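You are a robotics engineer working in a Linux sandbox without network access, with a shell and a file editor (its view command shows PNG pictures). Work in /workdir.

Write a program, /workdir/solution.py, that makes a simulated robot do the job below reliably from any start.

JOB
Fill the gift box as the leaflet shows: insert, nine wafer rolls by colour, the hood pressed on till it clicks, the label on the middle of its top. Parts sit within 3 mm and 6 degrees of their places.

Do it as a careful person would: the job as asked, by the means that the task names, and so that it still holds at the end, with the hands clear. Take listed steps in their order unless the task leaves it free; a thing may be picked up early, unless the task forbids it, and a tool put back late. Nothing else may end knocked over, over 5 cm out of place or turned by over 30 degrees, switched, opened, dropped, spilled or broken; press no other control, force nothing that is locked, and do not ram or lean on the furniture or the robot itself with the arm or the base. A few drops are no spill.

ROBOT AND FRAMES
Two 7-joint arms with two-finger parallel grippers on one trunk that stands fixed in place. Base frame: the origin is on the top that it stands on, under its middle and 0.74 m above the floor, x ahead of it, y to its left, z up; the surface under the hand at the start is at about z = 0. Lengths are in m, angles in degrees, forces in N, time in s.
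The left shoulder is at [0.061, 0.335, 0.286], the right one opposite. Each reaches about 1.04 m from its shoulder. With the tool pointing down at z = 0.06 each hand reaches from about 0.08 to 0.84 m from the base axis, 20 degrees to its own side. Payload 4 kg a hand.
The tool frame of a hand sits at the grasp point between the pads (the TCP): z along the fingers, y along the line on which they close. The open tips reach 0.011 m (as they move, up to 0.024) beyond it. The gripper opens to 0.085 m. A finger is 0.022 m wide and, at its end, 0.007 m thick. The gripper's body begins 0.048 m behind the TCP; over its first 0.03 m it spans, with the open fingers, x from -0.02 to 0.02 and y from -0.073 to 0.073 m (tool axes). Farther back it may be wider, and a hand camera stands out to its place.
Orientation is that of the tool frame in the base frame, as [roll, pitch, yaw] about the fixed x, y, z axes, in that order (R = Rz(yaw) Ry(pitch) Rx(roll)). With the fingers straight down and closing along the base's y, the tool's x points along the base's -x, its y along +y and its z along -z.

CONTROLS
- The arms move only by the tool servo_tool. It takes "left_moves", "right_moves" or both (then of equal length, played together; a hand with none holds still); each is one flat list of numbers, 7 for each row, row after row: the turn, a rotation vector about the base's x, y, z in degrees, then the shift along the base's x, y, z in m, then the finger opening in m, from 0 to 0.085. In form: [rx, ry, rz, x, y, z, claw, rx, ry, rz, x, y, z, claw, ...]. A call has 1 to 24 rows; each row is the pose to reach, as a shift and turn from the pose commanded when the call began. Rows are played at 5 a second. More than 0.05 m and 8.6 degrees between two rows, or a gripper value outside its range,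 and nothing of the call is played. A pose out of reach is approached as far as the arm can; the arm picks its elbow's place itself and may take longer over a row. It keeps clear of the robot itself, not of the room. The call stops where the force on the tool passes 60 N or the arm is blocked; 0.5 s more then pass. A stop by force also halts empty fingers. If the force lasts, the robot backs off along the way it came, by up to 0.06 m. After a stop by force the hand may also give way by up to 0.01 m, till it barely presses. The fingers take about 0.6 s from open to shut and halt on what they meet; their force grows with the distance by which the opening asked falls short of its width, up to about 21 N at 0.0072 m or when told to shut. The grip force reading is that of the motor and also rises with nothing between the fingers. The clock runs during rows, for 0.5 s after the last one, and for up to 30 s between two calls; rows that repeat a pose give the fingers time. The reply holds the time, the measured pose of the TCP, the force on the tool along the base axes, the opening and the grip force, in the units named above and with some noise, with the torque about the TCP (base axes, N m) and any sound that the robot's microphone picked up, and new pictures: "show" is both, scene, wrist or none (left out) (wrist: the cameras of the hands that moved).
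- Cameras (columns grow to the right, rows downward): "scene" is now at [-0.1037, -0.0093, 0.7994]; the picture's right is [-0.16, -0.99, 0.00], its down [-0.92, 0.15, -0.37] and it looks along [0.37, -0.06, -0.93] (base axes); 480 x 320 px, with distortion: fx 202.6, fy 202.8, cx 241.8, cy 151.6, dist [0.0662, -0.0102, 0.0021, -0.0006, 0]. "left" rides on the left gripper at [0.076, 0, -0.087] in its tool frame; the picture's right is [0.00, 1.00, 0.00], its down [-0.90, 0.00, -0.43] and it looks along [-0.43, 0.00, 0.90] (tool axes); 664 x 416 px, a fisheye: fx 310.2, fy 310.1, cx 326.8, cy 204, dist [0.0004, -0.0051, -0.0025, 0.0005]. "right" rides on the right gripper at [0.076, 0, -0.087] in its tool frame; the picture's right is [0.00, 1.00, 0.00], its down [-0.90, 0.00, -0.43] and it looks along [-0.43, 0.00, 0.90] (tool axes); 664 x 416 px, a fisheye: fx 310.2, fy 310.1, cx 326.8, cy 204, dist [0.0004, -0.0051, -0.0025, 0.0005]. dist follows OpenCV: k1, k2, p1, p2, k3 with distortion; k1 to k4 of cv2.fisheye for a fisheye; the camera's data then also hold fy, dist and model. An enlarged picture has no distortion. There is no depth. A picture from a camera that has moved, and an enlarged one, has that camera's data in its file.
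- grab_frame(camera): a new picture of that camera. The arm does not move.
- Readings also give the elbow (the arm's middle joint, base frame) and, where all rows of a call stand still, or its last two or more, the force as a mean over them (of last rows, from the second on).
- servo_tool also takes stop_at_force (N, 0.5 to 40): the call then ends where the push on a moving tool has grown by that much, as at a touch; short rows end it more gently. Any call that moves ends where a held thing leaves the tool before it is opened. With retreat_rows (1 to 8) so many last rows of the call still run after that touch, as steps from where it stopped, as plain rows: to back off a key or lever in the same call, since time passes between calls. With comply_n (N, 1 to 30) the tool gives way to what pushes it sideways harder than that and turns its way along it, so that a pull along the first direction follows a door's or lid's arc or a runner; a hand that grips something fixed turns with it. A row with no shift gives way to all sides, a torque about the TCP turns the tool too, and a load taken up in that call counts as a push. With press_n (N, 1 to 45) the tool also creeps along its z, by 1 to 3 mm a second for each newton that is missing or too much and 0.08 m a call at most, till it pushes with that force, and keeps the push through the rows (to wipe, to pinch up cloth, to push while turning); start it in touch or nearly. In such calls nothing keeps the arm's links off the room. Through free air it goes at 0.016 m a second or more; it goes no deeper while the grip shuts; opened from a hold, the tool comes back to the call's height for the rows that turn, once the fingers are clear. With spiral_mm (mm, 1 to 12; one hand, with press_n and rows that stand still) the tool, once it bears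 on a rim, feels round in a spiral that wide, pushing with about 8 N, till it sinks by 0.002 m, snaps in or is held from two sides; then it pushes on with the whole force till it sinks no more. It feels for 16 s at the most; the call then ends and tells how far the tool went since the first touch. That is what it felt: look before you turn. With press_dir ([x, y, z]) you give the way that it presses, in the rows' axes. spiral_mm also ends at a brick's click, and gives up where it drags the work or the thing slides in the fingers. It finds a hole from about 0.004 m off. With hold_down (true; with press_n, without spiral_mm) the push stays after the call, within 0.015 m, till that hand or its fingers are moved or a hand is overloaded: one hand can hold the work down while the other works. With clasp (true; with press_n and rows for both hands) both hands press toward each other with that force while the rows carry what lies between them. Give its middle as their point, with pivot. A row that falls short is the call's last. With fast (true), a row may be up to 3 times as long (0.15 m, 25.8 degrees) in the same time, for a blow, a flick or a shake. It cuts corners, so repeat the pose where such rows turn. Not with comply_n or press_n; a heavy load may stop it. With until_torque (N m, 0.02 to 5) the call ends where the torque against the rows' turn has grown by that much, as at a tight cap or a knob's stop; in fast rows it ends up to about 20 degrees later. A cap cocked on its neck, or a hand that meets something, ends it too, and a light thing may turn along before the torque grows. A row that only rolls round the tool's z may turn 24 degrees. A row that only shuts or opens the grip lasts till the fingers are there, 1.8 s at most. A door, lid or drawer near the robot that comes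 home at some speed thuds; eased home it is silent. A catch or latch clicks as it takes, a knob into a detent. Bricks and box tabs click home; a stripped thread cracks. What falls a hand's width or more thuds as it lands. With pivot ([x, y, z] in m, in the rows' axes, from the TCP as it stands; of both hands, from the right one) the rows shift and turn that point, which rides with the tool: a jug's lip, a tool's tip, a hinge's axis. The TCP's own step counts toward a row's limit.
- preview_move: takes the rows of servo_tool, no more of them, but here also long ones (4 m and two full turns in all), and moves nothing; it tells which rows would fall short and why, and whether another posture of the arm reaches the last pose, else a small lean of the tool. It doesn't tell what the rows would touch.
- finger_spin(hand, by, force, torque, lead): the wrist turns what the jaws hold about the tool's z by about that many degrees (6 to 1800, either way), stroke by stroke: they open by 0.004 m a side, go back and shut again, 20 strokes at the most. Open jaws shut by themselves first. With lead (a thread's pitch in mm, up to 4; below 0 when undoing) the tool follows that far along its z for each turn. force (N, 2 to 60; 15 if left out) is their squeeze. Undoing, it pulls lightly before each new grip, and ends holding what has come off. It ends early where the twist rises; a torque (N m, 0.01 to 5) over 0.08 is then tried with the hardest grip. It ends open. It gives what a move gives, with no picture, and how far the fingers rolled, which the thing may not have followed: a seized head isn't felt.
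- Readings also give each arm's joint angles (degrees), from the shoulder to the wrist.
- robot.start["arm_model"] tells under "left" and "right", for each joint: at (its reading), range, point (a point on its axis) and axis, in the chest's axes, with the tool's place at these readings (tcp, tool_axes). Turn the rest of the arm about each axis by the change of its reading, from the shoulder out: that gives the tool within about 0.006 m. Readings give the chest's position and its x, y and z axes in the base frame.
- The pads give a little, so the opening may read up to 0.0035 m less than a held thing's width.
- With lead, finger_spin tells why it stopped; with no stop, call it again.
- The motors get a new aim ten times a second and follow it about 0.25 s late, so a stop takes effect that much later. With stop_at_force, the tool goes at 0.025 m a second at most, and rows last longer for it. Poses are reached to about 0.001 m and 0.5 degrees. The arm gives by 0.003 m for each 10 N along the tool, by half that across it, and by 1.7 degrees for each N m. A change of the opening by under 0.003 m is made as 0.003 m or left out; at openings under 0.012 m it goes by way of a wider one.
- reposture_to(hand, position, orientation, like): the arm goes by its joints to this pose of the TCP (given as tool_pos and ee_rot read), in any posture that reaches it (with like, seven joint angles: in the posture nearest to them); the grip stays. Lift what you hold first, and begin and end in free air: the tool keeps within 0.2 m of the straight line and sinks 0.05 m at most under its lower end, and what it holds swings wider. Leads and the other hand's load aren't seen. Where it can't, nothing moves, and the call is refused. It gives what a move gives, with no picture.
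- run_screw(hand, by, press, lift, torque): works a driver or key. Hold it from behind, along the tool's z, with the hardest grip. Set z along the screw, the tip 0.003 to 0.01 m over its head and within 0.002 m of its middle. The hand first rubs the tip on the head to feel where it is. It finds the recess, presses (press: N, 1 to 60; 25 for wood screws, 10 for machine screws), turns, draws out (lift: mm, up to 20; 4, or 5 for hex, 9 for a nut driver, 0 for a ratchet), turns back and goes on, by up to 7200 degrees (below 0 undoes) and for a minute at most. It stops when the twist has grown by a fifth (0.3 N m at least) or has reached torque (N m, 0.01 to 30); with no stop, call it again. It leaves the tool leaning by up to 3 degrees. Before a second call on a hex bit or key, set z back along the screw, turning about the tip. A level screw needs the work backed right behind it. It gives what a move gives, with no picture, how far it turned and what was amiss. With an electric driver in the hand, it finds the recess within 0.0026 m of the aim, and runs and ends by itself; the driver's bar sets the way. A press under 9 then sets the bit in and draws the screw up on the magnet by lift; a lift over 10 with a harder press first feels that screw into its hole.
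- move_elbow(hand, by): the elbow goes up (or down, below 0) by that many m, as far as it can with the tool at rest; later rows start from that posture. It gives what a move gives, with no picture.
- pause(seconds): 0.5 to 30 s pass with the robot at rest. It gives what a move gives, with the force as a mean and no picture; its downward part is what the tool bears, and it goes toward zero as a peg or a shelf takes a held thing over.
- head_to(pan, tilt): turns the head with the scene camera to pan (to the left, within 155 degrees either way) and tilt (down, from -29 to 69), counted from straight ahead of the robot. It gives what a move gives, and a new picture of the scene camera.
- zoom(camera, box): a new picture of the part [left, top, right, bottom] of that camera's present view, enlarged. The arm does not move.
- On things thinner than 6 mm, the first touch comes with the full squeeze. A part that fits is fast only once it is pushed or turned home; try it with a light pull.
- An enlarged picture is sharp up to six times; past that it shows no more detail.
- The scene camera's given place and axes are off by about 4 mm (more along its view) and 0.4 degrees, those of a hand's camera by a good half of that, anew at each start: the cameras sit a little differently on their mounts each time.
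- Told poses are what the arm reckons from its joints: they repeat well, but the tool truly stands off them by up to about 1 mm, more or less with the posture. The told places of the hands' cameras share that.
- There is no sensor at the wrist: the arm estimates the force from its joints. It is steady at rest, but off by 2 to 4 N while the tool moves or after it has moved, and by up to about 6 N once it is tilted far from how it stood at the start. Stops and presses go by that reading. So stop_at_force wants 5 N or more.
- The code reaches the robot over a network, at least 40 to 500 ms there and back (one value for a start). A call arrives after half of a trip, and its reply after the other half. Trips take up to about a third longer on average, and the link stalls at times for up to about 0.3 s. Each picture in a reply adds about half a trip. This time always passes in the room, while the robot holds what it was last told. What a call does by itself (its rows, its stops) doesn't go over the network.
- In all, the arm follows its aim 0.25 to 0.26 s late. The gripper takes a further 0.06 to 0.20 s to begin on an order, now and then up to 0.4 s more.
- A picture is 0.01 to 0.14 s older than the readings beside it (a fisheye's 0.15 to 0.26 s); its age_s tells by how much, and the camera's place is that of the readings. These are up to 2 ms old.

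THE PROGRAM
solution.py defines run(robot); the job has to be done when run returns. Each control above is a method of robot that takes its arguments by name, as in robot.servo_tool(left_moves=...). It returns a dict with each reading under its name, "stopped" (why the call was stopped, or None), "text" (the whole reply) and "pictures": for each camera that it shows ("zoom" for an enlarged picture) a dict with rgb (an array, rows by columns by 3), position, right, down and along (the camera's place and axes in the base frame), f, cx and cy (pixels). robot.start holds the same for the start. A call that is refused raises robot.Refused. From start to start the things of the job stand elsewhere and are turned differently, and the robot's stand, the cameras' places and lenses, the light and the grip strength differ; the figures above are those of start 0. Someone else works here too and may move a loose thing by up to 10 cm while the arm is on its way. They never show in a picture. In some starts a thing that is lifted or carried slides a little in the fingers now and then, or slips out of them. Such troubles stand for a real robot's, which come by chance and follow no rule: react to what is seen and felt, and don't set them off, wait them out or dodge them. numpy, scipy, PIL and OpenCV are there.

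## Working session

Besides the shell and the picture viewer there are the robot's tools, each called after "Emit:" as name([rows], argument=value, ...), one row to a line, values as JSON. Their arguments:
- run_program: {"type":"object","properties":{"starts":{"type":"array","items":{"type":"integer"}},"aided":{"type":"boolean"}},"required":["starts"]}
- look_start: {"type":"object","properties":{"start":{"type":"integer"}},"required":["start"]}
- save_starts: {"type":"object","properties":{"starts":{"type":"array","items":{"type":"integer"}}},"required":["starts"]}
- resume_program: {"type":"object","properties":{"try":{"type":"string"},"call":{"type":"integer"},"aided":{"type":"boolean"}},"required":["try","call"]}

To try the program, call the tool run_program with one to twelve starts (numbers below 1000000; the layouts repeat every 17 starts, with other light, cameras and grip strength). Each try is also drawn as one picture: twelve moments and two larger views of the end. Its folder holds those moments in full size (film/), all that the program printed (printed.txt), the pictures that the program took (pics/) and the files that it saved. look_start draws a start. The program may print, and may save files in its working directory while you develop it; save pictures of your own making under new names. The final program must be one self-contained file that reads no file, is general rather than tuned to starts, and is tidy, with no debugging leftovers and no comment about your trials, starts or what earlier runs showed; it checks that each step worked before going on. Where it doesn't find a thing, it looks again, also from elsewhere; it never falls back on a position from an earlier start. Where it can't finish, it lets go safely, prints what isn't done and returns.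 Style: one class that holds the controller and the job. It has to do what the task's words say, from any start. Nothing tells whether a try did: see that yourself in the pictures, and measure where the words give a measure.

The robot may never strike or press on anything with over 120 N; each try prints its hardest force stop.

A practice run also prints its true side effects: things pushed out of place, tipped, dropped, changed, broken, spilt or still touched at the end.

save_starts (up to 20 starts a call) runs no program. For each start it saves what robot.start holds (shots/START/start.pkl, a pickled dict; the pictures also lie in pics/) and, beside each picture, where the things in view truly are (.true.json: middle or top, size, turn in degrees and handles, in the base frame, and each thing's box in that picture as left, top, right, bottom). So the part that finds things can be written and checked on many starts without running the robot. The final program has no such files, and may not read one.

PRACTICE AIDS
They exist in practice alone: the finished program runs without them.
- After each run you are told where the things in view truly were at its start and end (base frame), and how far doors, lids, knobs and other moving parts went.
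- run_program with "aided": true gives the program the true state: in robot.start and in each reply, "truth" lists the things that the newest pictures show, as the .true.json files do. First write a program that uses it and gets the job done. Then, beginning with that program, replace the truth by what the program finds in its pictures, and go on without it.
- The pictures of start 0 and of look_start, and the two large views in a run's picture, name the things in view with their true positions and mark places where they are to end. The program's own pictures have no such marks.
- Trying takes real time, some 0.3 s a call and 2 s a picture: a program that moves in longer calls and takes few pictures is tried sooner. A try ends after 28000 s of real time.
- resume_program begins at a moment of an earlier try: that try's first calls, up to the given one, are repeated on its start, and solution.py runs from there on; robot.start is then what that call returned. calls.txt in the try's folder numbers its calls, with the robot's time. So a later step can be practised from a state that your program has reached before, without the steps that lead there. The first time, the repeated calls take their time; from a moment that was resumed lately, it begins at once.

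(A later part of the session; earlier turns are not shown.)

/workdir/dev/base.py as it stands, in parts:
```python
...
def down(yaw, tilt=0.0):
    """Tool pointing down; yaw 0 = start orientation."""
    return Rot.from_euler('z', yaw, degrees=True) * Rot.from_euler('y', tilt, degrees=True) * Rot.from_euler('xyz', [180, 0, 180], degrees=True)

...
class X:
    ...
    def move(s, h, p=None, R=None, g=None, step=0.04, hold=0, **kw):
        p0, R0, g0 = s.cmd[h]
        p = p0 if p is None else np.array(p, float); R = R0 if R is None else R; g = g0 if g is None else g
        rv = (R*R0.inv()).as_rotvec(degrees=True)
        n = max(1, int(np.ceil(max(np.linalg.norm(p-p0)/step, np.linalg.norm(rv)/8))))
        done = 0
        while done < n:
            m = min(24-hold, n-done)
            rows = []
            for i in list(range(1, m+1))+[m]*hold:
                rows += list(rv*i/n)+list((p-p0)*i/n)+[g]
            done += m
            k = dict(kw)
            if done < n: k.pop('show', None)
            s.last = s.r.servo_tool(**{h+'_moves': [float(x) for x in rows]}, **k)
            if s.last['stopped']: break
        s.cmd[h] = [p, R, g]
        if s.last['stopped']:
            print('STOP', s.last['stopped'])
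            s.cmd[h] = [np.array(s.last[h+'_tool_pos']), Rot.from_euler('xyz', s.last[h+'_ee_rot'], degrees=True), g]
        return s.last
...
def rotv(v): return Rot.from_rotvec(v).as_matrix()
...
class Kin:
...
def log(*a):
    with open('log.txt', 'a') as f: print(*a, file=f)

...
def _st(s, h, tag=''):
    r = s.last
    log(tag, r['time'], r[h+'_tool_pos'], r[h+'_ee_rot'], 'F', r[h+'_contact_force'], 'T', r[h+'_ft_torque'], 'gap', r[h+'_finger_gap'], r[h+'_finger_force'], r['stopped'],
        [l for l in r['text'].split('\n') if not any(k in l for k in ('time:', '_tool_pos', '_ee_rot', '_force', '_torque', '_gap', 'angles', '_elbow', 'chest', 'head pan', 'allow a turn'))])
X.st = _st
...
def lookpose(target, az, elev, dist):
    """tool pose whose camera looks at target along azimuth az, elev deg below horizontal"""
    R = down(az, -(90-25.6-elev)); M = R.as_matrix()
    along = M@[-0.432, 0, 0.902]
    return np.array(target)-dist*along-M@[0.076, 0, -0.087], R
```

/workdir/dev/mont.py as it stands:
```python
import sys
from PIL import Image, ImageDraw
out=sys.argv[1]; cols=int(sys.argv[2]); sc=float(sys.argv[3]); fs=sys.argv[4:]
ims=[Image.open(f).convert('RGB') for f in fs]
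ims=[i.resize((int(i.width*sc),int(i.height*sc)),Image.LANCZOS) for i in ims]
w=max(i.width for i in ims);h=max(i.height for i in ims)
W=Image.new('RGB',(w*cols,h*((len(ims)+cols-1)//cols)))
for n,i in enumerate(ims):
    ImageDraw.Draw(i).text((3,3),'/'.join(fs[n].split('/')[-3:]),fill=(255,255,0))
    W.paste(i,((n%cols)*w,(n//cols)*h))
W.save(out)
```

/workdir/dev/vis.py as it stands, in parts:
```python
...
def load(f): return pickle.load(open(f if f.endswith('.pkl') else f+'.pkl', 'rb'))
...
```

View /workdir/pics/a.png

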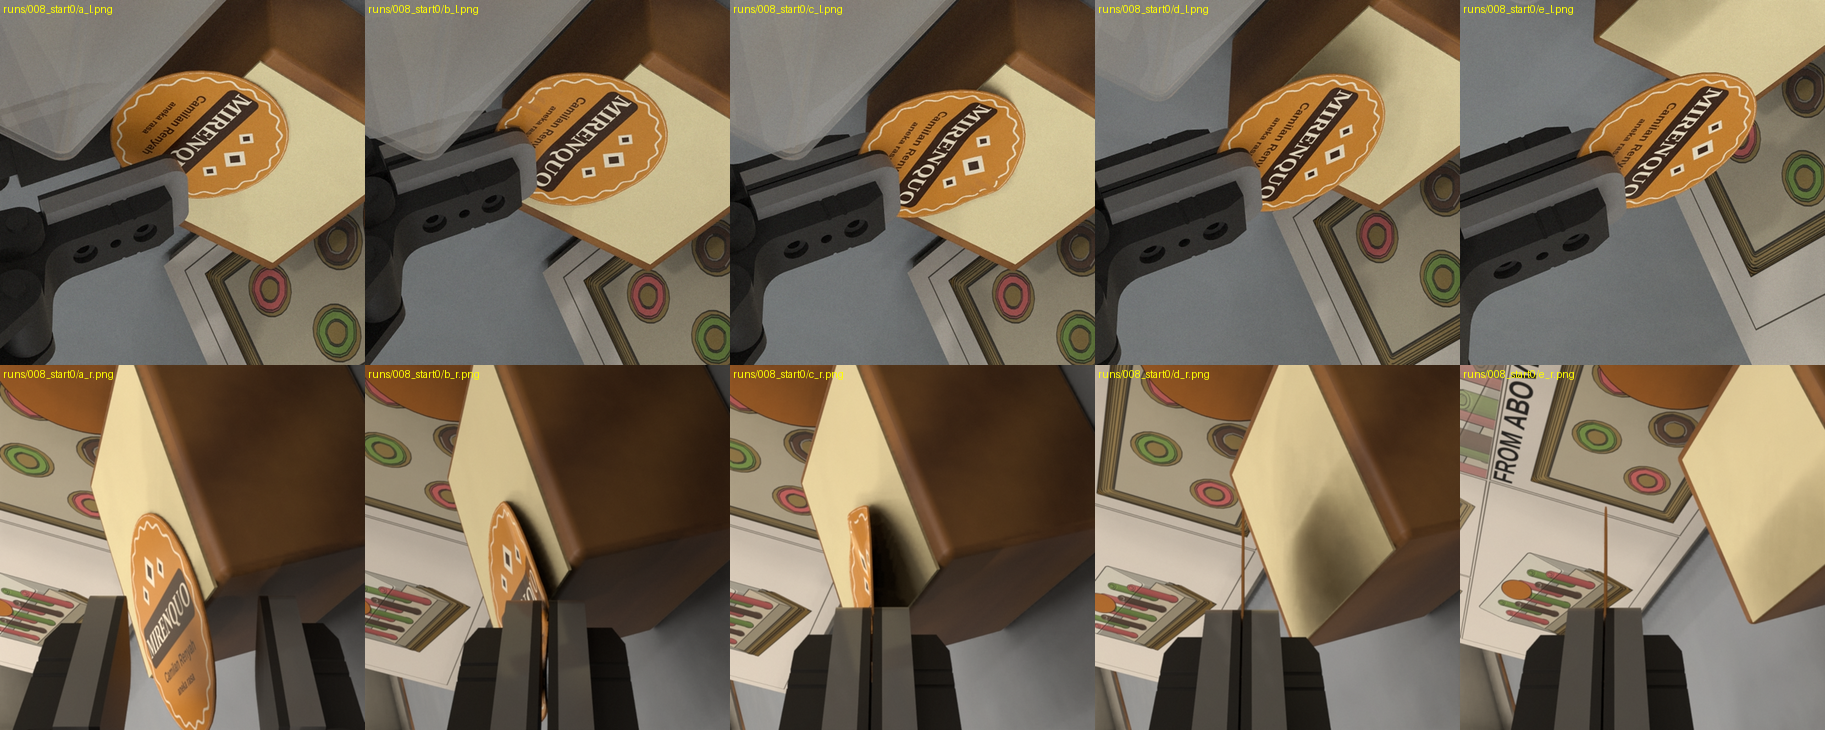

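```bash
cd /workdir; R=runs/008_start0; ls $R/film; python3 dev/mont.py pics/a.png 3 1 $(ls $R/film/*.png | head -6); head -5 $R/calls.txt
```

```text
00_0s.png
01_13s.png
02_13s.png
03_21s.png
04_21s.png
05_27s.png
06_27s.png
07_32s.png
08_32s.png
09_38s.png
10_38s.png
11_42s.png
1 13.1 s reposture_to
2 20.6 s reposture_to
3 27.3 s servo_tool
4 29.4 s servo_tool
5 29.7 s grab_frame
```

View /workdir/pics/a.png

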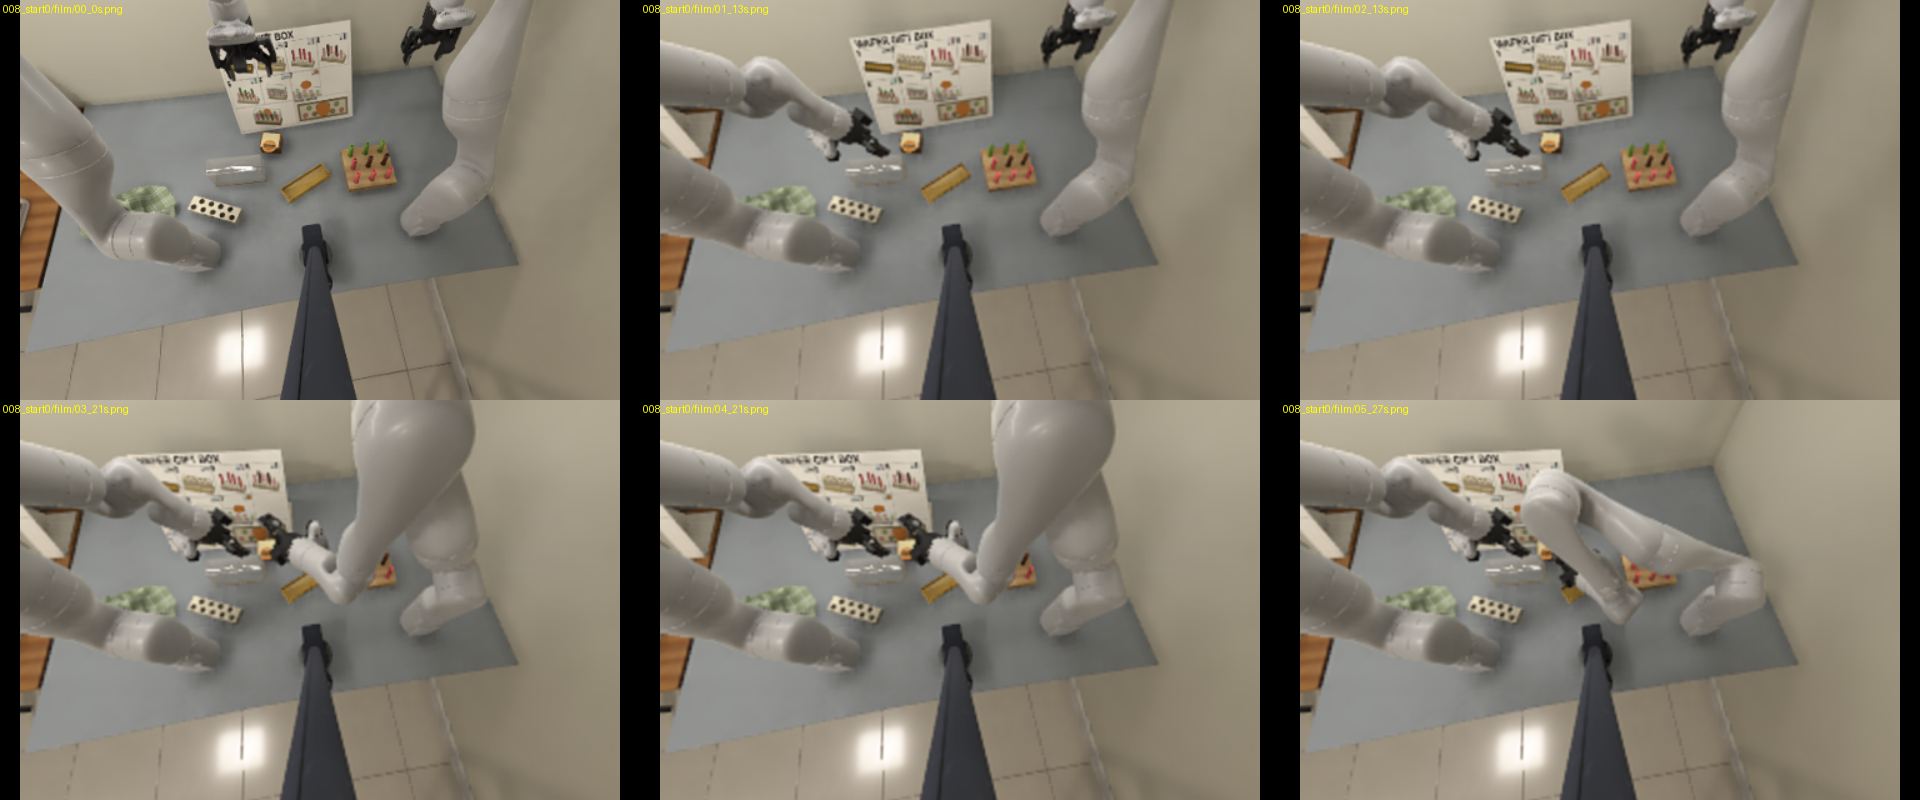

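```bash
cd /workdir
python3 - <<'EOF'
exec(open('/workdir/dev/base.py').read())
d=pickle.load(open('/workdir/shots/0/start.pkl','rb'))
k=Kin(d['arm_model']['right'],np.array(d['chest position']))
def fk(q):
    pts=k.pts.copy()
    for i in range(6,-1,-1):
        R=rotv(np.radians(q[i])*k.ax[i]); pts[i+1:]=(pts[i+1:]-k.pts[i])@R.T+k.pts[i]
    return pts
q0=np.array(d['right_joint angles']); q1=np.array([81.9, 31.5, 0.1, 144.7, -47.1, -63.4, -87.1])
for t in np.linspace(0,1,6): print(fk(q0+(q1-q0)*t)[-1].round(3))
EOF
cat dev/base.py > solution.py; cat >> solution.py <<'EOF'

def run(robot):
    x = X(robot)
    H = np.array([0.309, 0.214, 0.086])
    x.cmd['right'][2] = 0.0
    p0, R = x.cmd['right'][:2]
    off = np.array([0.378, 0.118, 0.099])-p0
    x.move('left', x.cmd['left'][0]+[0.0, 0.10, 0.08])
    p, Rl = lookpose(H, -60, 45, 0.24)
    x.move('left', p+[0,0,0.02], Rl); x.st('left')
    x.move('right', p0+[0, 0, 0.03])
    def shot(tag):
        x.aim('left', H, 60, tag+'_l'); log(tag, [t for t in x.seen if t['name'] == 'gift label'])
        x.aim('right', H, 80, tag+'_r')
    x.move('right', H-off+[0, 0, 0.03]); x.st('right')
    x.move('right', H-off+[0, 0, 0.009], step=0.005); x.st('right'); shot('a')
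    x.move('right', H-off+[0, 0, 0.003], step=0.002); x.st('right'); shot('b')
    x.move('right', g=0.008, hold=4); x.st('right'); shot('c')
    h = R.as_matrix()[:, 2]*[1, 1, 0]
    x.move('right', x.cmd['right'][0]-0.015*h, step=0.002); x.st('right'); shot('d')
    x.move('right', x.cmd['right'][0]-0.03*h, step=0.004); x.st('right'); shot('e')
EOF
tail -2 runs/008_start0/calls.txt
```

```text
[ 0.486 -0.396  0.239]
[ 0.543 -0.272  0.177]
[ 0.542 -0.143  0.141]
[ 0.493 -0.036  0.133]
[0.415 0.035 0.153]
[0.322 0.075 0.205]
27 41.2 s grab_frame
28 41.5 s zoom
```

Emit:
resume_program(try="008_start0", call=24, aided=true)

```text
start 0: the program ran to its end; ended at 58 s after 29 calls; force stops 0; side effects: gift label is still touched; gift hood is still touched; picture: runs/009_start0/film.png
truly, at the start (base frame, m): gift box base middle [0.246, -0.003, 0.01], turned 116.0 degrees; holed insert middle [0.193, 0.294, 0.015], turned -115.0 degrees; pink wafer roll middle [0.215, -0.168, 0.048], turned -90.0 degrees; pink wafer roll middle [0.215, -0.22, 0.048], turned -90.0 degrees; pink wafer roll middle [0.215, -0.272, 0.048], turned -90.0 degrees; pink wafer roll middle [0.265, -0.168, 0.048], turned -90.0 degrees; chocolate wafer roll middle [0.265, -0.22, 0.048], turned -90.0 degrees; chocolate wafer roll middle [0.265, -0.272, 0.048], turned -90.0 degrees; green wafer roll middle [0.315, -0.168, 0.048], turned -90.0 degrees; green wafer roll middle [0.315, -0.22, 0.048], turned -90.0 degrees; green wafer roll middle [0.315, -0.272, 0.048], turned -90.0 degrees; gift label middle [0.385, 0.103, 0.046], turned -104.0 degrees; clear hood middle [0.309, 0.214, 0.043], turned -93.0 degrees; leaflet middle [0.58, -0.001, 0.133], turned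 -88.0 degrees; label block middle [0.41, 0.097, 0.023], turned -104.0 degrees; roll rack middle [0.265, -0.22, 0.015], turned -90.0 degrees
truly, at the end (base frame, m): gift box base middle [0.246, -0.003, 0.01], turned 116.0 degrees; holed insert middle [0.193, 0.294, 0.015], turned -115.0 degrees; pink wafer roll middle [0.215, -0.168, 0.048], turned -90.0 degrees; pink wafer roll middle [0.265, -0.168, 0.048], turned -90.0 degrees; green wafer roll middle [0.315, -0.168, 0.048], turned -90.0 degrees; green wafer roll middle [0.315, -0.22, 0.048], turned -90.0 degrees; gift label middle [0.283, 0.195, 0.093], turned -93.0 degrees; clear hood middle [0.289, 0.193, 0.044], turned -98.0 degrees; label block middle [0.406, 0.119, 0.023], turned -92.0 degrees; leaflet middle [0.537, 0.228, 0.133], turned -92.0 degrees; tea towel middle [0.224, 0.57, 0.023], its own corners [[0.286, 0.671, 0.034], [0.172, 0.653, 0.001], [0.217, 0.522, 0.058], [0.32, 0.506, 0.005]], 26% lying open; roll rack middle [0.265, -0.22, 0.015], turned -90.0 degrees
```

```bash
cd /workdir; R=$(ls -d runs/* | tail -1); cut -c1-200 $R/log.txt; python3 dev/mont.py pics/a.png 5 0.55 $R/?_l.png $R/?_r.png
```

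```text
 43.1 [0.2737, 0.2741, 0.2187] [179.8, 19.8, 120.1] F [-1.0, -0.8, 0.5] T [0.26, -0.1, 0.15] gap 0.0853 0.1 None []
 45.4 [0.2822, 0.1921, 0.1325] [-114.0, 0.1, -54.1] F [-2.1, 0.0, 0.7] T [0.12, 0.13, -0.28] gap 0.0003 12.9 None []
 47.0 [0.2824, 0.1923, 0.111] [-114.0, 0.0, -54.1] F [-2.4, -0.1, 1.7] T [-0.07, 0.3, -0.16] gap 0.0003 13.9 None []
a [{'name': 'gift label', 'centre': [0.309, 0.215, 0.095], 'size': [0.048, 0.048, 0.0], 'yaw': -92.0, 'tilt': 24, 'foot_top_z': [0.085, 0.105]}]
 49.2 [0.2826, 0.1921, 0.1066] [-113.9, 0.1, -54.1] F [-3.2, -0.7, 2.3] T [0.07, 0.17, -0.17] gap 0.0003 14.2 None []
b [{'name': 'gift label', 'centre': [0.31, 0.215, 0.093], 'size': [0.048, 0.048, 0.0], 'yaw': -92.0, 'tilt': 21, 'foot_top_z': [0.086, 0.1]}]
 51.8 [0.2824, 0.1922, 0.1073] [-113.8, 0.1, -54.1] F [-2.8, 0.6, 3.6] T [0.04, 0.08, -0.31] gap 0.0075 0.1 None ['left_mean force: [-0.84, -0.45, -0.09]', 'right_mean force: [-2.87, 0.41, 3.37]']
c [{'name': 'gift label', 'centre': [0.309, 0.215, 0.092], 'size': [0.048, 0.048, 0.0], 'yaw': -93.0, 'tilt': 14, 'foot_top_z': [0.086, 0.099]}]
 54.7 [0.2718, 0.184, 0.1064] [-113.8, 0.1, -54.1] F [-0.9, 2.0, 3.4] T [0.23, 0.23, -0.35] gap 0.0082 0.1 None []
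d [{'name': 'gift label', 'centre': [0.299, 0.207, 0.093], 'size': [0.048, 0.048, 0.0], 'yaw': -93.0, 'tilt': 14, 'foot_top_z': [0.087, 0.099]}]
 57.5 [0.2561, 0.1723, 0.1062] [-113.8, 0.0, -54.1] F [-2.3, 2.9, 3.2] T [0.19, 0.02, -0.59] gap 0.0082 0.1 None ["right hand out of reach, approached as far as the arm can: row 6 (row 6: the arm woul
e [{'name': 'gift label', 'centre': [0.283, 0.195, 0.093], 'size': [0.048, 0.048, 0.0], 'yaw': -93.0, 'tilt': 13, 'foot_top_z': [0.087, 0.099]}]
```

View /workdir/pics/a.png

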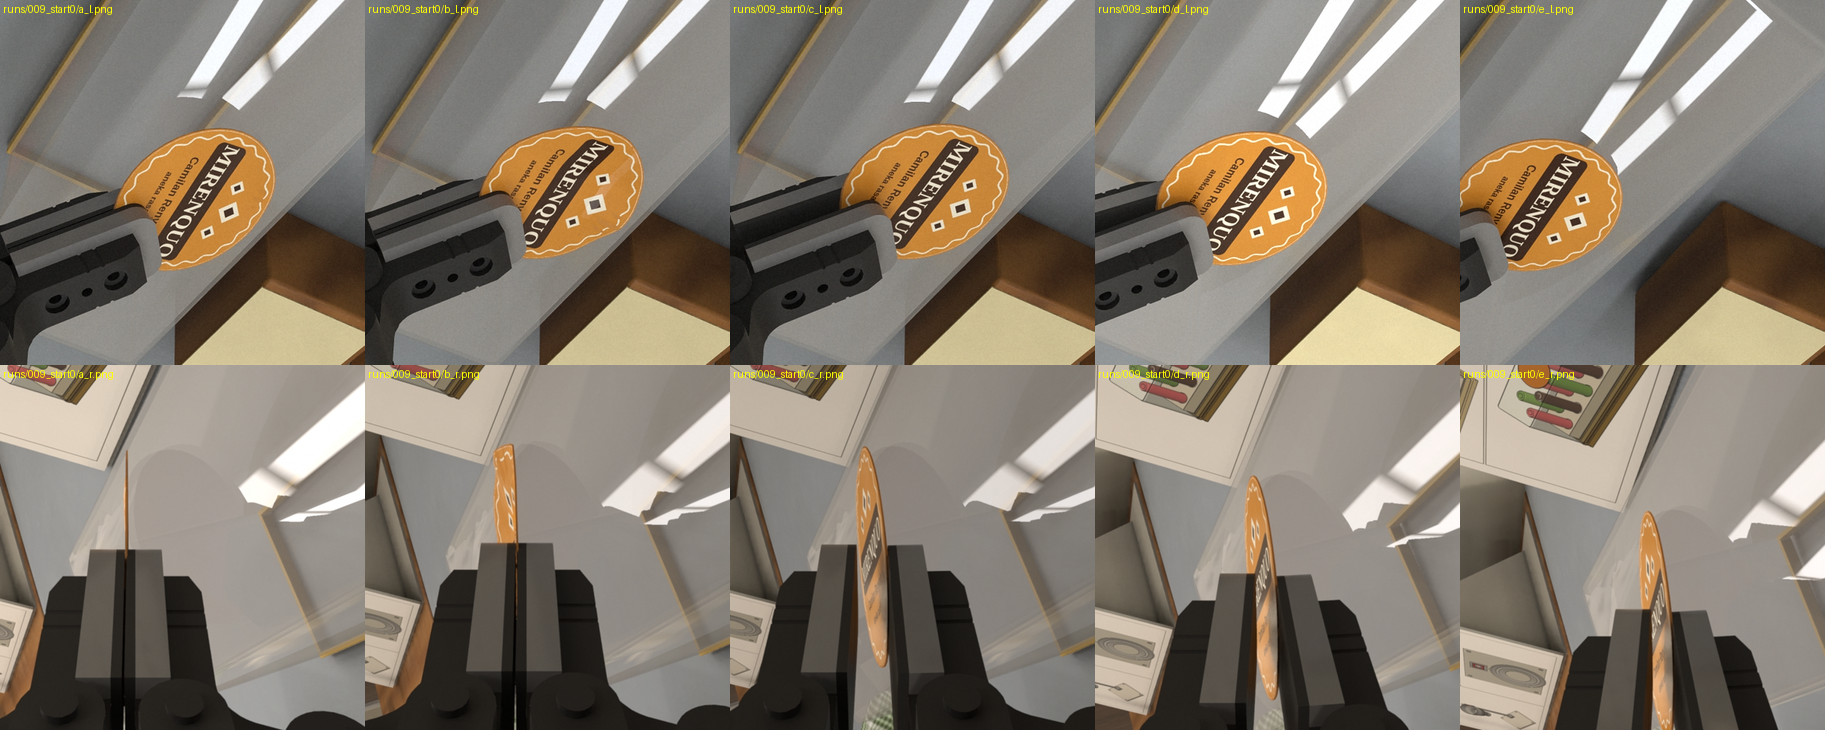

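```bash
cd /workdir; cat runs/009_start0/calls.txt | tr '\n' ';' | cut -c1-700; cat dev/base.py > solution.py; cat >> solution.py <<'EOF'

def run(robot):
    x = X(robot)
    H = np.array([0.309, 0.214, 0.086])
    x.cmd['right'][2] = 0.0
    p0, R = x.cmd['right'][:2]
    def shot(tag):
        x.aim('left', H, 60, tag+'_l'); log(tag, [(t['centre'], t['yaw'], t['tilt'], t['foot_top_z']) for t in x.seen if t['name'] in ('gift label', 'clear hood')])
    x.move('right', [0.2824, 0.1922, 0.108], step=0.002); x.st('right')
    up = R.as_matrix()[:, 1]; up = up*np.sign(up[2])
    x.move('right', x.cmd['right'][0]+0.004*up, g=0.008, hold=4); x.st('right'); shot('a')
    h = R.as_matrix()[:, 2]*[1, 1, 0]
    x.move('right', x.cmd['right'][0]-0.008*h, step=0.002); x.st('right'); shot('b')
    x.move('right', x.cmd['right'][0]-0.008*h, step=0.002); x.st('right'); shot('c')
    x.move('right', x.cmd['right'][0]-0.012*h, step=0.004); x.st('right'); shot('d')
    x.move('right', x.cmd['right'][0]+[0,0,0.02], step=0.004); x.st('right'); shot('e')
EOF
```

```text
1 13.1 s reposture_to;2 20.6 s reposture_to;3 27.3 s servo_tool;4 29.4 s servo_tool;5 29.7 s grab_frame;6 29.9 s zoom;7 30.1 s grab_frame;8 30.3 s zoom;9 32.5 s servo_tool;10 32.6 s grab_frame;11 32.9 s zoom;12 33.1 s grab_frame;13 33.4 s zoom;14 34.9 s servo_tool;15 35.1 s grab_frame;16 35.3 s zoom;17 35.5 s grab_frame;18 35.8 s zoom;19 37.9 s servo_tool;20 38.0 s grab_frame;21 38.3 s zoom;22 38.5 s grab_frame;23 38.7 s zoom;24 40.7 s servo_tool;25 42.1 s servo_tool;26 43.1 s servo_tool;27 44.0 s servo_tool;28 45.4 s servo_tool;29 47.0 s servo_tool;30 47.2 s grab_frame;31 47.4 s zoom;32 47.7 s grab_frame;33 47.9 s zoom;34 49.2 s servo_tool;35 49.4 s grab_frame;36 49.6 s zoom;37 49.8 s grab_
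```

Emit:
resume_program(try="009_start0", call=29, aided=true)

```text
start 0: the program ran to its end; ended at 58 s after 16 calls; force stops 0; side effects: gift label is still touched; picture: runs/010_start0/film.png
truly, at the start (base frame, m): gift box base middle [0.246, -0.003, 0.01], turned 116.0 degrees; holed insert middle [0.193, 0.294, 0.015], turned -115.0 degrees; pink wafer roll middle [0.215, -0.168, 0.048], turned -90.0 degrees; pink wafer roll middle [0.215, -0.22, 0.048], turned -90.0 degrees; pink wafer roll middle [0.215, -0.272, 0.048], turned -90.0 degrees; pink wafer roll middle [0.265, -0.168, 0.048], turned -90.0 degrees; chocolate wafer roll middle [0.265, -0.22, 0.048], turned -90.0 degrees; chocolate wafer roll middle [0.265, -0.272, 0.048], turned -90.0 degrees; green wafer roll middle [0.315, -0.168, 0.048], turned -90.0 degrees; green wafer roll middle [0.315, -0.22, 0.048], turned -90.0 degrees; green wafer roll middle [0.315, -0.272, 0.048], turned -90.0 degrees; gift label middle [0.385, 0.103, 0.046], turned -104.0 degrees; clear hood middle [0.309, 0.214, 0.043], turned -93.0 degrees; leaflet middle [0.58, -0.001, 0.133], turned -88.0 degrees; label block middle [0.41, 0.097, 0.023], turned -104.0 degrees; roll rack middle [0.265, -0.22, 0.015], turned -90.0 degrees
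truly, at the end (base frame, m): gift box base middle [0.246, -0.003, 0.01], turned 116.0 degrees; holed insert middle [0.193, 0.294, 0.015], turned -115.0 degrees; pink wafer roll middle [0.215, -0.168, 0.048], turned -90.0 degrees; pink wafer roll middle [0.215, -0.22, 0.048], turned -90.0 degrees; pink wafer roll middle [0.265, -0.168, 0.048], turned -90.0 degrees; green wafer roll middle [0.315, -0.168, 0.048], turned -90.0 degrees; green wafer roll middle [0.315, -0.22, 0.048], turned -90.0 degrees; gift label middle [0.287, 0.197, 0.109], turned -82.0 degrees; clear hood middle [0.309, 0.214, 0.043], turned -93.0 degrees; label block middle [0.406, 0.119, 0.023], turned -92.0 degrees; leaflet middle [0.537, 0.228, 0.133], turned -92.0 degrees; tea towel middle [0.224, 0.57, 0.023], its own corners [[0.286, 0.671, 0.034], [0.172, 0.653, 0.001], [0.217, 0.522, 0.058], [0.32, 0.506, 0.005]], 26% lying open; roll rack middle [0.265, -0.22, 0.015], turned -90.0 degrees
```

```bash
cd /workdir; R=$(ls -d runs/* | tail -1); cut -c1-150 $R/log.txt; python3 dev/mont.py pics/a.png 5 0.5 $R/?_l.png
```

```text
 48.1 [0.2827, 0.1921, 0.1088] [-114.0, 0.0, -54.1] F [-2.0, 0.5, 1.6] T [-0.08, 0.29, -0.2] gap 0.0003 13.7 None []
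 49.7 [0.2839, 0.193, 0.1119] [-114.0, 0.0, -54.1] F [-2.4, -0.4, -0.9] T [0.15, -0.01, -0.26] gap 0.0082 0.1 None ['left_mean force: [-0.85, -0.44, -
a [([0.31, 0.215, 0.094], -92.0, 18, [0.086, 0.102]), ([0.309, 0.214, 0.043], -93.0, 0, [0.0, 0.086])]
 51.6 [0.2784, 0.1882, 0.1119] [-114.0, 0.0, -54.0] F [-0.6, 1.1, -0.7] T [0.18, 0.26, -0.21] gap 0.0082 0.0 None []
b [([0.305, 0.21, 0.094], -92.0, 19, [0.086, 0.102]), ([0.309, 0.214, 0.043], -93.0, 0, [0.0, 0.086])]
 53.5 [0.2721, 0.1843, 0.1121] [-114.0, 0.0, -54.1] F [-1.1, 1.4, -0.8] T [0.18, 0.19, -0.26] gap 0.0082 0.0 None []
c [([0.298, 0.206, 0.094], -92.0, 19, [0.086, 0.102]), ([0.309, 0.214, 0.043], -93.0, 0, [0.0, 0.086])]
 55.3 [0.2634, 0.178, 0.1124] [-114.0, 0.0, -54.0] F [-2.1, 2.0, 0.7] T [0.08, 0.33, -0.41] gap 0.0082 0.1 None []
d [([0.29, 0.2, 0.094], -92.0, 19, [0.086, 0.103]), ([0.309, 0.214, 0.043], -93.0, 0, [0.0, 0.086])]
 57.4 [0.2634, 0.1776, 0.1327] [-114.0, 0.1, -54.1] F [-3.3, 0.8, -0.6] T [0.12, -0.1, -0.64] gap 0.0082 0.2 None []
e [([0.287, 0.197, 0.109], -81.0, 47, [0.09, 0.128]), ([0.309, 0.214, 0.043], -93.0, 0, [0.0, 0.086])]
```

View /workdir/pics/a.png

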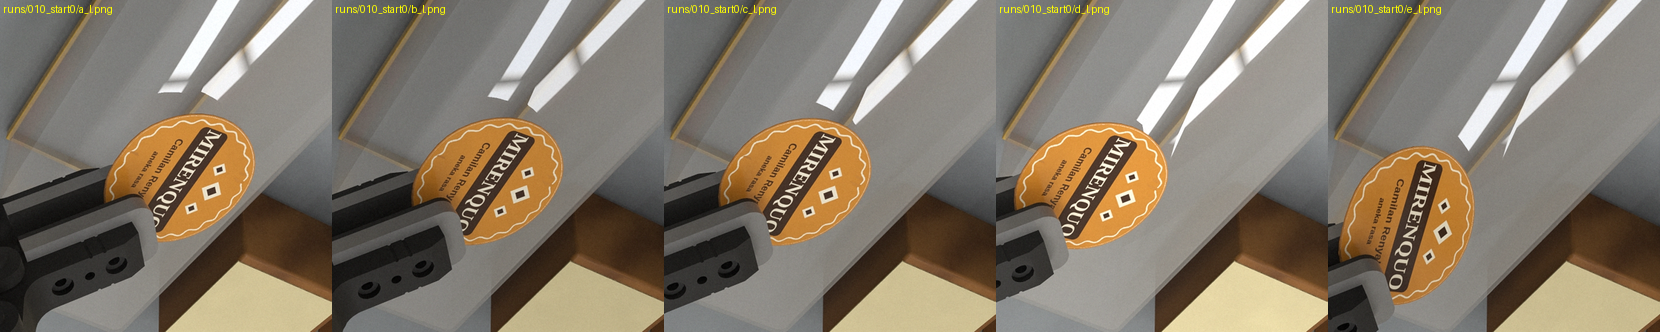

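```bash
cd /workdir; cat dev/base.py > solution.py; cat >> solution.py <<'EOF'

def run(robot):
    x = X(robot)
    H = np.array([0.309, 0.214, 0.086])
    x.cmd['right'][2] = 0.0
    p0, R = x.cmd['right'][:2]
    def shot(tag):
        x.aim('left', H, 70, tag+'_l'); x.aim('right', H, 70, tag+'_r'); log(tag, [(t['centre'], t['yaw'], t['tilt'], t['foot_top_z']) for t in x.seen if t['name'] in ('gift label', 'clear hood')])
    h = R.as_matrix()[:, 2]*[1, 1, 0]; h /= np.linalg.norm(h)
    x.move('right', [0.2824, 0.1922, 0.1105], step=0.002); x.st('right')
    Rl = down(36+180, -12); zl = Rl.as_matrix()[:, 2]
    spot = H+0.021*h
    x.move('left', x.cmd['left'][0]+[0.05, 0, 0], g=0)
    x.move('left', spot-0.024*zl+[0, 0, 0.06], Rl); x.st('left')
    x.move('left', spot-0.024*zl+[0, 0, 0.014], step=0.01); x.st('left'); shot('a')
    x.move('left', spot-0.024*zl+[0, 0, -0.004], step=0.002, stop_at_force=6); x.st('left'); x.st('right'); shot('b')
    up = R.as_matrix()[:, 1]; up = up*np.sign(up[2])
    x.move('right', x.cmd['right'][0]+0.002*up, g=0.008, hold=4); x.st('right')
    x.move('right', x.cmd['right'][0]-0.012*h, step=0.002); x.st('right'); shot('c')
    x.move('right', x.cmd['right'][0]-0.022*h+[0,0,0.003], step=0.004); x.st('right'); shot('d')
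    x.move('left', x.cmd['left'][0]+[0,0,0.03], step=0.004); x.st('left'); shot('e')
EOF
```

```text
(no output)
```

Emit:
resume_program(try="009_start0", call=29, aided=true)

```text
start 0: the program ran to its end; ended at 68 s after 29 calls; force stops 0; side effects: gift label is still touched; picture: runs/011_start0/film.png
truly, at the start (base frame, m): gift box base middle [0.246, -0.003, 0.01], turned 116.0 degrees; holed insert middle [0.193, 0.294, 0.015], turned -115.0 degrees; pink wafer roll middle [0.215, -0.168, 0.048], turned -90.0 degrees; pink wafer roll middle [0.215, -0.22, 0.048], turned -90.0 degrees; pink wafer roll middle [0.215, -0.272, 0.048], turned -90.0 degrees; pink wafer roll middle [0.265, -0.168, 0.048], turned -90.0 degrees; chocolate wafer roll middle [0.265, -0.22, 0.048], turned -90.0 degrees; chocolate wafer roll middle [0.265, -0.272, 0.048], turned -90.0 degrees; green wafer roll middle [0.315, -0.168, 0.048], turned -90.0 degrees; green wafer roll middle [0.315, -0.22, 0.048], turned -90.0 degrees; green wafer roll middle [0.315, -0.272, 0.048], turned -90.0 degrees; gift label middle [0.385, 0.103, 0.046], turned -104.0 degrees; clear hood middle [0.309, 0.214, 0.043], turned -93.0 degrees; leaflet middle [0.58, -0.001, 0.133], turned -88.0 degrees; label block middle [0.41, 0.097, 0.023], turned -104.0 degrees; roll rack middle [0.265, -0.22, 0.015], turned -90.0 degrees
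truly, at the end (base frame, m): gift box base middle [0.246, -0.003, 0.01], turned 116.0 degrees; holed insert middle [0.193, 0.294, 0.015], turned -115.0 degrees; pink wafer roll middle [0.215, -0.168, 0.048], turned -90.0 degrees; pink wafer roll middle [0.215, -0.22, 0.048], turned -90.0 degrees; pink wafer roll middle [0.265, -0.168, 0.048], turned -90.0 degrees; chocolate wafer roll middle [0.265, -0.22, 0.048], turned -90.0 degrees; chocolate wafer roll middle [0.265, -0.272, 0.048], turned -90.0 degrees; green wafer roll middle [0.315, -0.168, 0.048], turned -90.0 degrees; green wafer roll middle [0.315, -0.22, 0.048], turned -90.0 degrees; green wafer roll middle [0.315, -0.272, 0.048], turned -90.0 degrees; gift label middle [0.281, 0.194, 0.096], turned -94.0 degrees; clear hood middle [0.309, 0.214, 0.043], turned -93.0 degrees; label block middle [0.406, 0.119, 0.023], turned -92.0 degrees; leaflet middle [0.537, 0.228, 0.133], turned -92.0 degrees; tea towel middle [0.224, 0.57, 0.023], its own corners [[0.286, 0.671, 0.034], [0.172, 0.653, 0.001], [0.217, 0.522, 0.058], [0.32, 0.506, 0.005]], 26% lying open; roll rack middle [0.265, -0.22, 0.015], turned -90.0 degrees
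STOP stopped in row 9 (left hand): the force on the tool changed by as much as was asked; the commanded pose now lies on the row's line, as far along as the tool got
```

```bash
cd /workdir; R=$(ls -d runs/* | tail -1); cut -c1-290 $R/log.txt; python3 dev/mont.py pics/a.png 5 0.5 $R/?_l.png $R/?_r.png
```

```text
 47.9 [0.2824, 0.1923, 0.1116] [-114.0, 0.1, -54.1] F [-2.4, -0.1, 1.8] T [-0.08, 0.32, -0.15] gap 0.0003 14.2 None []
 51.8 [0.3296, 0.2284, 0.1689] [180.0, 12.1, 36.1] F [-1.5, 0.0, 1.7] T [-0.06, -0.25, -0.01] gap 0.0 17.1 None []
 53.5 [0.3298, 0.2292, 0.1228] [179.9, 12.2, 36.3] F [-0.6, -0.6, 1.6] T [0.09, -0.11, 0.14] gap 0.0 17.1 None []
a [([0.309, 0.215, 0.095], -93.0, 24, [0.086, 0.105]), ([0.309, 0.214, 0.043], -93.0, 0, [0.0, 0.086])]
 56.8 [0.3299, 0.2294, 0.1119] [179.9, 12.1, 36.3] F [-0.4, -1.2, 1.3] T [0.12, -0.06, 0.03] gap 0.0 10.8 stopped in row 9 (left hand): the force on the tool changed by as much as was asked; the commanded pose now lies on the row's line, as far along as the tool got ["stopped in row 9 (lef
 56.8 [0.2826, 0.1922, 0.1112] [-114.0, 0.0, -54.1] F [-2.5, 0.2, 1.2] T [-0.05, 0.28, -0.23] gap 0.0003 14.0 stopped in row 9 (left hand): the force on the tool changed by as much as was asked; the commanded pose now lies on the row's line, as far along as the tool got ["stopped in row 9 
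b [([0.309, 0.214, 0.095], -93.0, 25, [0.086, 0.105]), ([0.309, 0.214, 0.043], -93.0, 0, [0.0, 0.086])]
 59.4 [0.2838, 0.1929, 0.1136] [-114.0, 0.0, -54.1] F [-2.6, 0.2, -1.1] T [0.11, -0.04, -0.44] gap 0.0082 0.1 None ['left_mean force: [-0.45, -1.12, 0.97]', 'right_mean force: [-2.46, 0.17, -0.77]']
 61.2 [0.2738, 0.1857, 0.1131] [-114.0, 0.0, -54.1] F [-0.1, -0.1, 1.1] T [0.05, 0.39, -0.19] gap 0.0082 0.0 None []
c [([0.299, 0.208, 0.095], -94.0, 20, [0.086, 0.103]), ([0.309, 0.214, 0.043], -93.0, 0, [0.0, 0.086])]
 64.0 [0.2557, 0.1723, 0.1162] [-114.0, 0.1, -54.1] F [-0.7, 2.0, -1.3] T [0.11, 0.1, -0.52] gap 0.0082 0.1 None []
d [([0.281, 0.194, 0.096], -94.0, 24, [0.086, 0.106]), ([0.309, 0.214, 0.043], -93.0, 0, [0.0, 0.086])]
 67.1 [0.3298, 0.2297, 0.1416] [179.8, 12.0, 36.3] F [-1.9, -0.7, 0.0] T [0.03, -0.31, -0.05] gap 0.0 16.9 None []
e [([0.281, 0.194, 0.096], -94.0, 24, [0.086, 0.106]), ([0.309, 0.214, 0.043], -93.0, 0, [0.0, 0.086])]
```

View /workdir/pics/a.png

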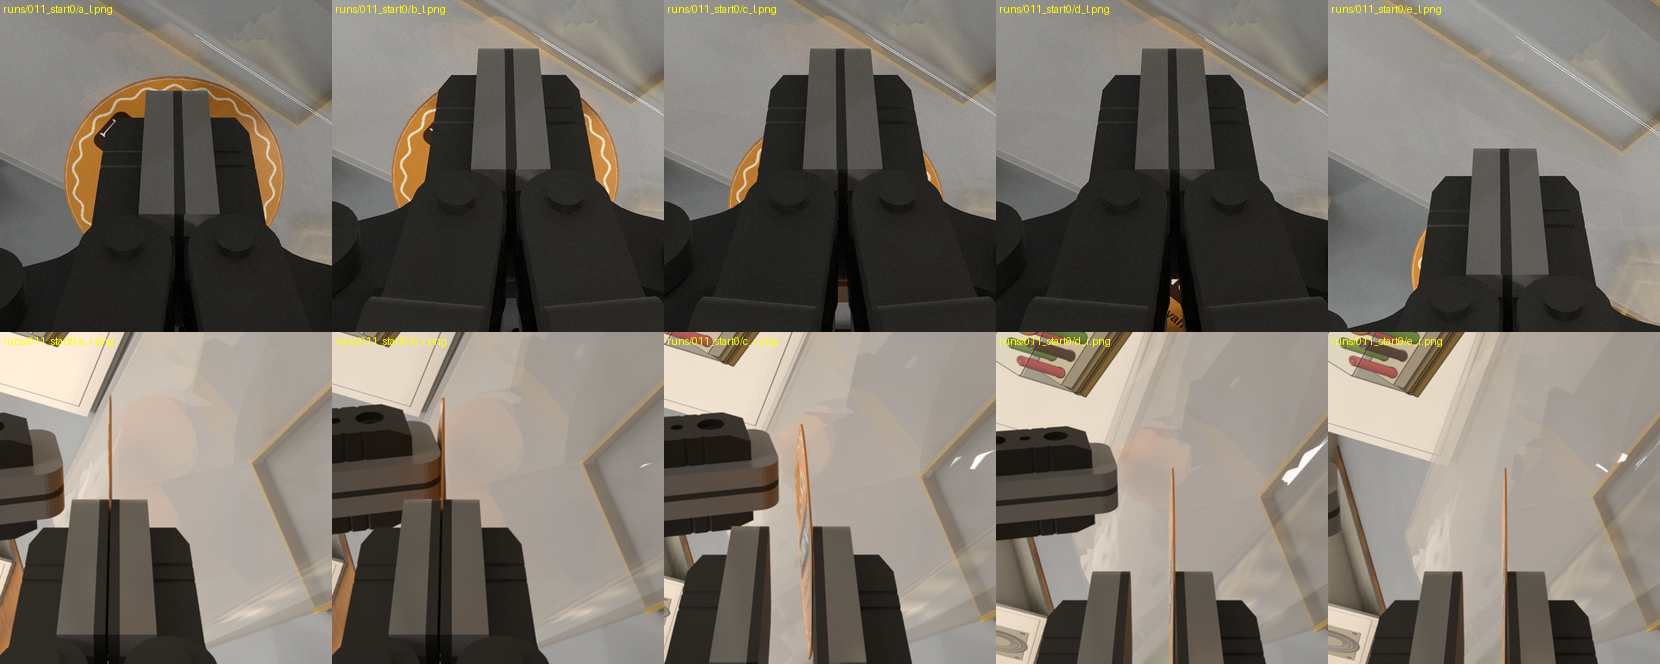

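```bash
cd /workdir
sed -i "s/r\[h+'_finger_force'\], r\['stopped'\],/r[h+'_finger_force'],/; s/'allow a turn'))\])/'allow a turn', '_mean'))])/; s/print('STOP'/log('STOP'/" dev/base.py
cat dev/base.py > solution.py; cat >> solution.py <<'EOF'

def run(robot):
    x = X(robot)
    H = np.array([0.309, 0.214, 0.086])
    x.cmd['right'][2] = 0.0
    p0, R = x.cmd['right'][:2]
    def shot(tag):
        x.aim('right', H, 80, tag+'_r'); log(tag, [(t['centre'], t['yaw'], t['tilt'], t['foot_top_z']) for t in x.seen if t['name'] in ('gift label', 'clear hood')])
    h = R.as_matrix()[:, 2]*[1, 1, 0]; h /= np.linalg.norm(h)
    x.move('right', [0.2824, 0.1922, 0.1095], step=0.002); x.st('right')
    Rl = down(36+180, -5); zl = Rl.as_matrix()[:, 2]
    spot = H+0.021*h
    x.move('left', x.cmd['left'][0]+[0.05, 0, 0], g=0)
    x.move('left', spot-0.024*zl+[0, 0, 0.06], Rl); x.st('left')
    x.move('left', spot-0.024*zl+[0, 0, 0.006], step=0.01); x.st('left'); shot('a')
    x.move('left', hold=9, press_n=7, hold_down=True, press_dir=[0,0,-1]); x.st('left'); x.st('right'); shot('b')
    up = R.as_matrix()[:, 1]; up = up*np.sign(up[2])
    x.move('right', x.cmd['right'][0]+0.003*up, g=0.008, hold=4); x.st('right')
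    x.move('right', x.cmd['right'][0]-0.012*h, step=0.002); x.st('right'); x.st('left'); shot('c')
    x.move('right', x.cmd['right'][0]-0.022*h+[0,0,0.003], step=0.004); x.st('right'); shot('d')
    x.cmd['left'][0] = np.array(x.last['left_tool_pos'])
    x.move('left', x.cmd['left'][0]+[0,0,0.03], step=0.004); x.st('left'); shot('e')
EOF
```

```text
(no output)
```

Emit:
resume_program(try="009_start0", call=29, aided=true)

```text
start 0: the program ran to its end; ended at 66 s after 19 calls; force stops 0; side effects: none; picture: runs/012_start0/film.png
truly, at the start (base frame, m): gift box base middle [0.246, -0.003, 0.01], turned 116.0 degrees; holed insert middle [0.193, 0.294, 0.015], turned -115.0 degrees; pink wafer roll middle [0.215, -0.168, 0.048], turned -90.0 degrees; pink wafer roll middle [0.215, -0.22, 0.048], turned -90.0 degrees; pink wafer roll middle [0.215, -0.272, 0.048], turned -90.0 degrees; pink wafer roll middle [0.265, -0.168, 0.048], turned -90.0 degrees; chocolate wafer roll middle [0.265, -0.22, 0.048], turned -90.0 degrees; chocolate wafer roll middle [0.265, -0.272, 0.048], turned -90.0 degrees; green wafer roll middle [0.315, -0.168, 0.048], turned -90.0 degrees; green wafer roll middle [0.315, -0.22, 0.048], turned -90.0 degrees; green wafer roll middle [0.315, -0.272, 0.048], turned -90.0 degrees; gift label middle [0.385, 0.103, 0.046], turned -104.0 degrees; clear hood middle [0.309, 0.214, 0.043], turned -93.0 degrees; leaflet middle [0.58, -0.001, 0.133], turned -88.0 degrees; label block middle [0.41, 0.097, 0.023], turned -104.0 degrees; roll rack middle [0.265, -0.22, 0.015], turned -90.0 degrees
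truly, at the end (base frame, m): gift box base middle [0.246, -0.003, 0.01], turned 116.0 degrees; holed insert middle [0.193, 0.294, 0.015], turned -115.0 degrees; pink wafer roll middle [0.215, -0.168, 0.048], turned -90.0 degrees; pink wafer roll middle [0.215, -0.22, 0.048], turned -90.0 degrees; pink wafer roll middle [0.265, -0.168, 0.048], turned -90.0 degrees; gift label middle [0.307, 0.214, 0.086], turned -100.0 degrees; clear hood middle [0.309, 0.214, 0.043], turned -93.0 degrees; label block middle [0.406, 0.119, 0.023], turned -92.0 degrees; leaflet middle [0.537, 0.228, 0.133], turned -92.0 degrees; tea towel middle [0.224, 0.57, 0.023], its own corners [[0.286, 0.671, 0.034], [0.172, 0.653, 0.001], [0.217, 0.522, 0.058], [0.32, 0.506, 0.005]], 26% lying open; roll rack middle [0.265, -0.22, 0.015], turned -90.0 degrees
```

```bash
cd /workdir; R=$(ls -d runs/* | tail -1); cut -c1-290 $R/log.txt; python3 dev/mont.py pics/a.png 5 0.5 $R/?_r.png
```

```text
 47.9 [0.2827, 0.1922, 0.1105] [-114.0, 0.0, -54.1] F [-1.9, 1.2, 2.1] T [-0.16, 0.39, -0.28] gap 0.0003 13.7 []
 51.8 [0.3274, 0.2276, 0.1692] [179.8, 5.1, 35.9] F [-1.1, 0.3, 1.4] T [-0.12, -0.18, -0.08] gap 0.0 17.0 []
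 53.6 [0.327, 0.2276, 0.1155] [179.8, 5.1, 36.1] F [-1.6, -0.9, 0.8] T [0.04, -0.24, 0.06] gap 0.0 17.1 []
a [([0.309, 0.214, 0.095], -93.0, 24, [0.085, 0.104]), ([0.309, 0.214, 0.043], -93.0, 0, [0.0, 0.086])]
 56.8 [0.3274, 0.2272, 0.1104] [179.6, 5.1, 36.1] F [-1.8, -0.1, 6.9] T [0.1, -0.4, 0.23] gap 0.0 10.5 ['left_still pressing with: 7']
 56.8 [0.283, 0.192, 0.1094] [-114.2, 0.0, -54.1] F [-2.1, 1.9, -0.6] T [-0.25, 0.5, -0.38] gap 0.0007 13.7 ['left_still pressing with: 7']
b [([0.309, 0.214, 0.095], -91.0, 28, [0.086, 0.103]), ([0.309, 0.214, 0.043], -93.0, 0, [0.0, 0.086])]
 58.9 [0.2838, 0.1927, 0.1131] [-114.2, 0.0, -54.1] F [-2.8, -0.3, -0.4] T [0.14, 0.11, -0.38] gap 0.0082 0.0 ['left_still pressing with: 7']
 60.8 [0.2736, 0.1859, 0.1126] [-114.2, 0.0, -54.1] F [-0.5, 1.0, 0.5] T [0.03, 0.24, -0.39] gap 0.0082 0.1 ['left_still pressing with: 7']
 60.8 [0.3275, 0.2272, 0.1103] [179.6, 5.0, 36.1] F [-2.4, -0.1, 7.2] T [0.17, -0.44, 0.04] gap 0.0 11.2 ['left_still pressing with: 7']
c [([0.307, 0.214, 0.086], -100.0, 0, [0.086, 0.087]), ([0.31, 0.214, 0.043], -93.0, 0, [0.0, 0.086])]
 63.1 [0.2559, 0.1726, 0.1155] [-114.2, 0.1, -54.1] F [-2.0, 0.8, -0.5] T [0.22, 0.07, -0.56] gap 0.0082 0.1 ['left_still pressing with: 7']
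d [([0.307, 0.214, 0.086], -100.0, 0, [0.086, 0.087]), ([0.31, 0.214, 0.043], -93.0, 0, [0.0, 0.086])]
 65.8 [0.3269, 0.2272, 0.1375] [179.7, 5.1, 36.1] F [-1.0, -0.8, 0.0] T [0.13, -0.14, -0.16] gap 0.0 17.0 []
e [([0.307, 0.214, 0.086], -100.0, 0, [0.086, 0.087]), ([0.309, 0.214, 0.043], -93.0, 0, [0.0, 0.086])]
```

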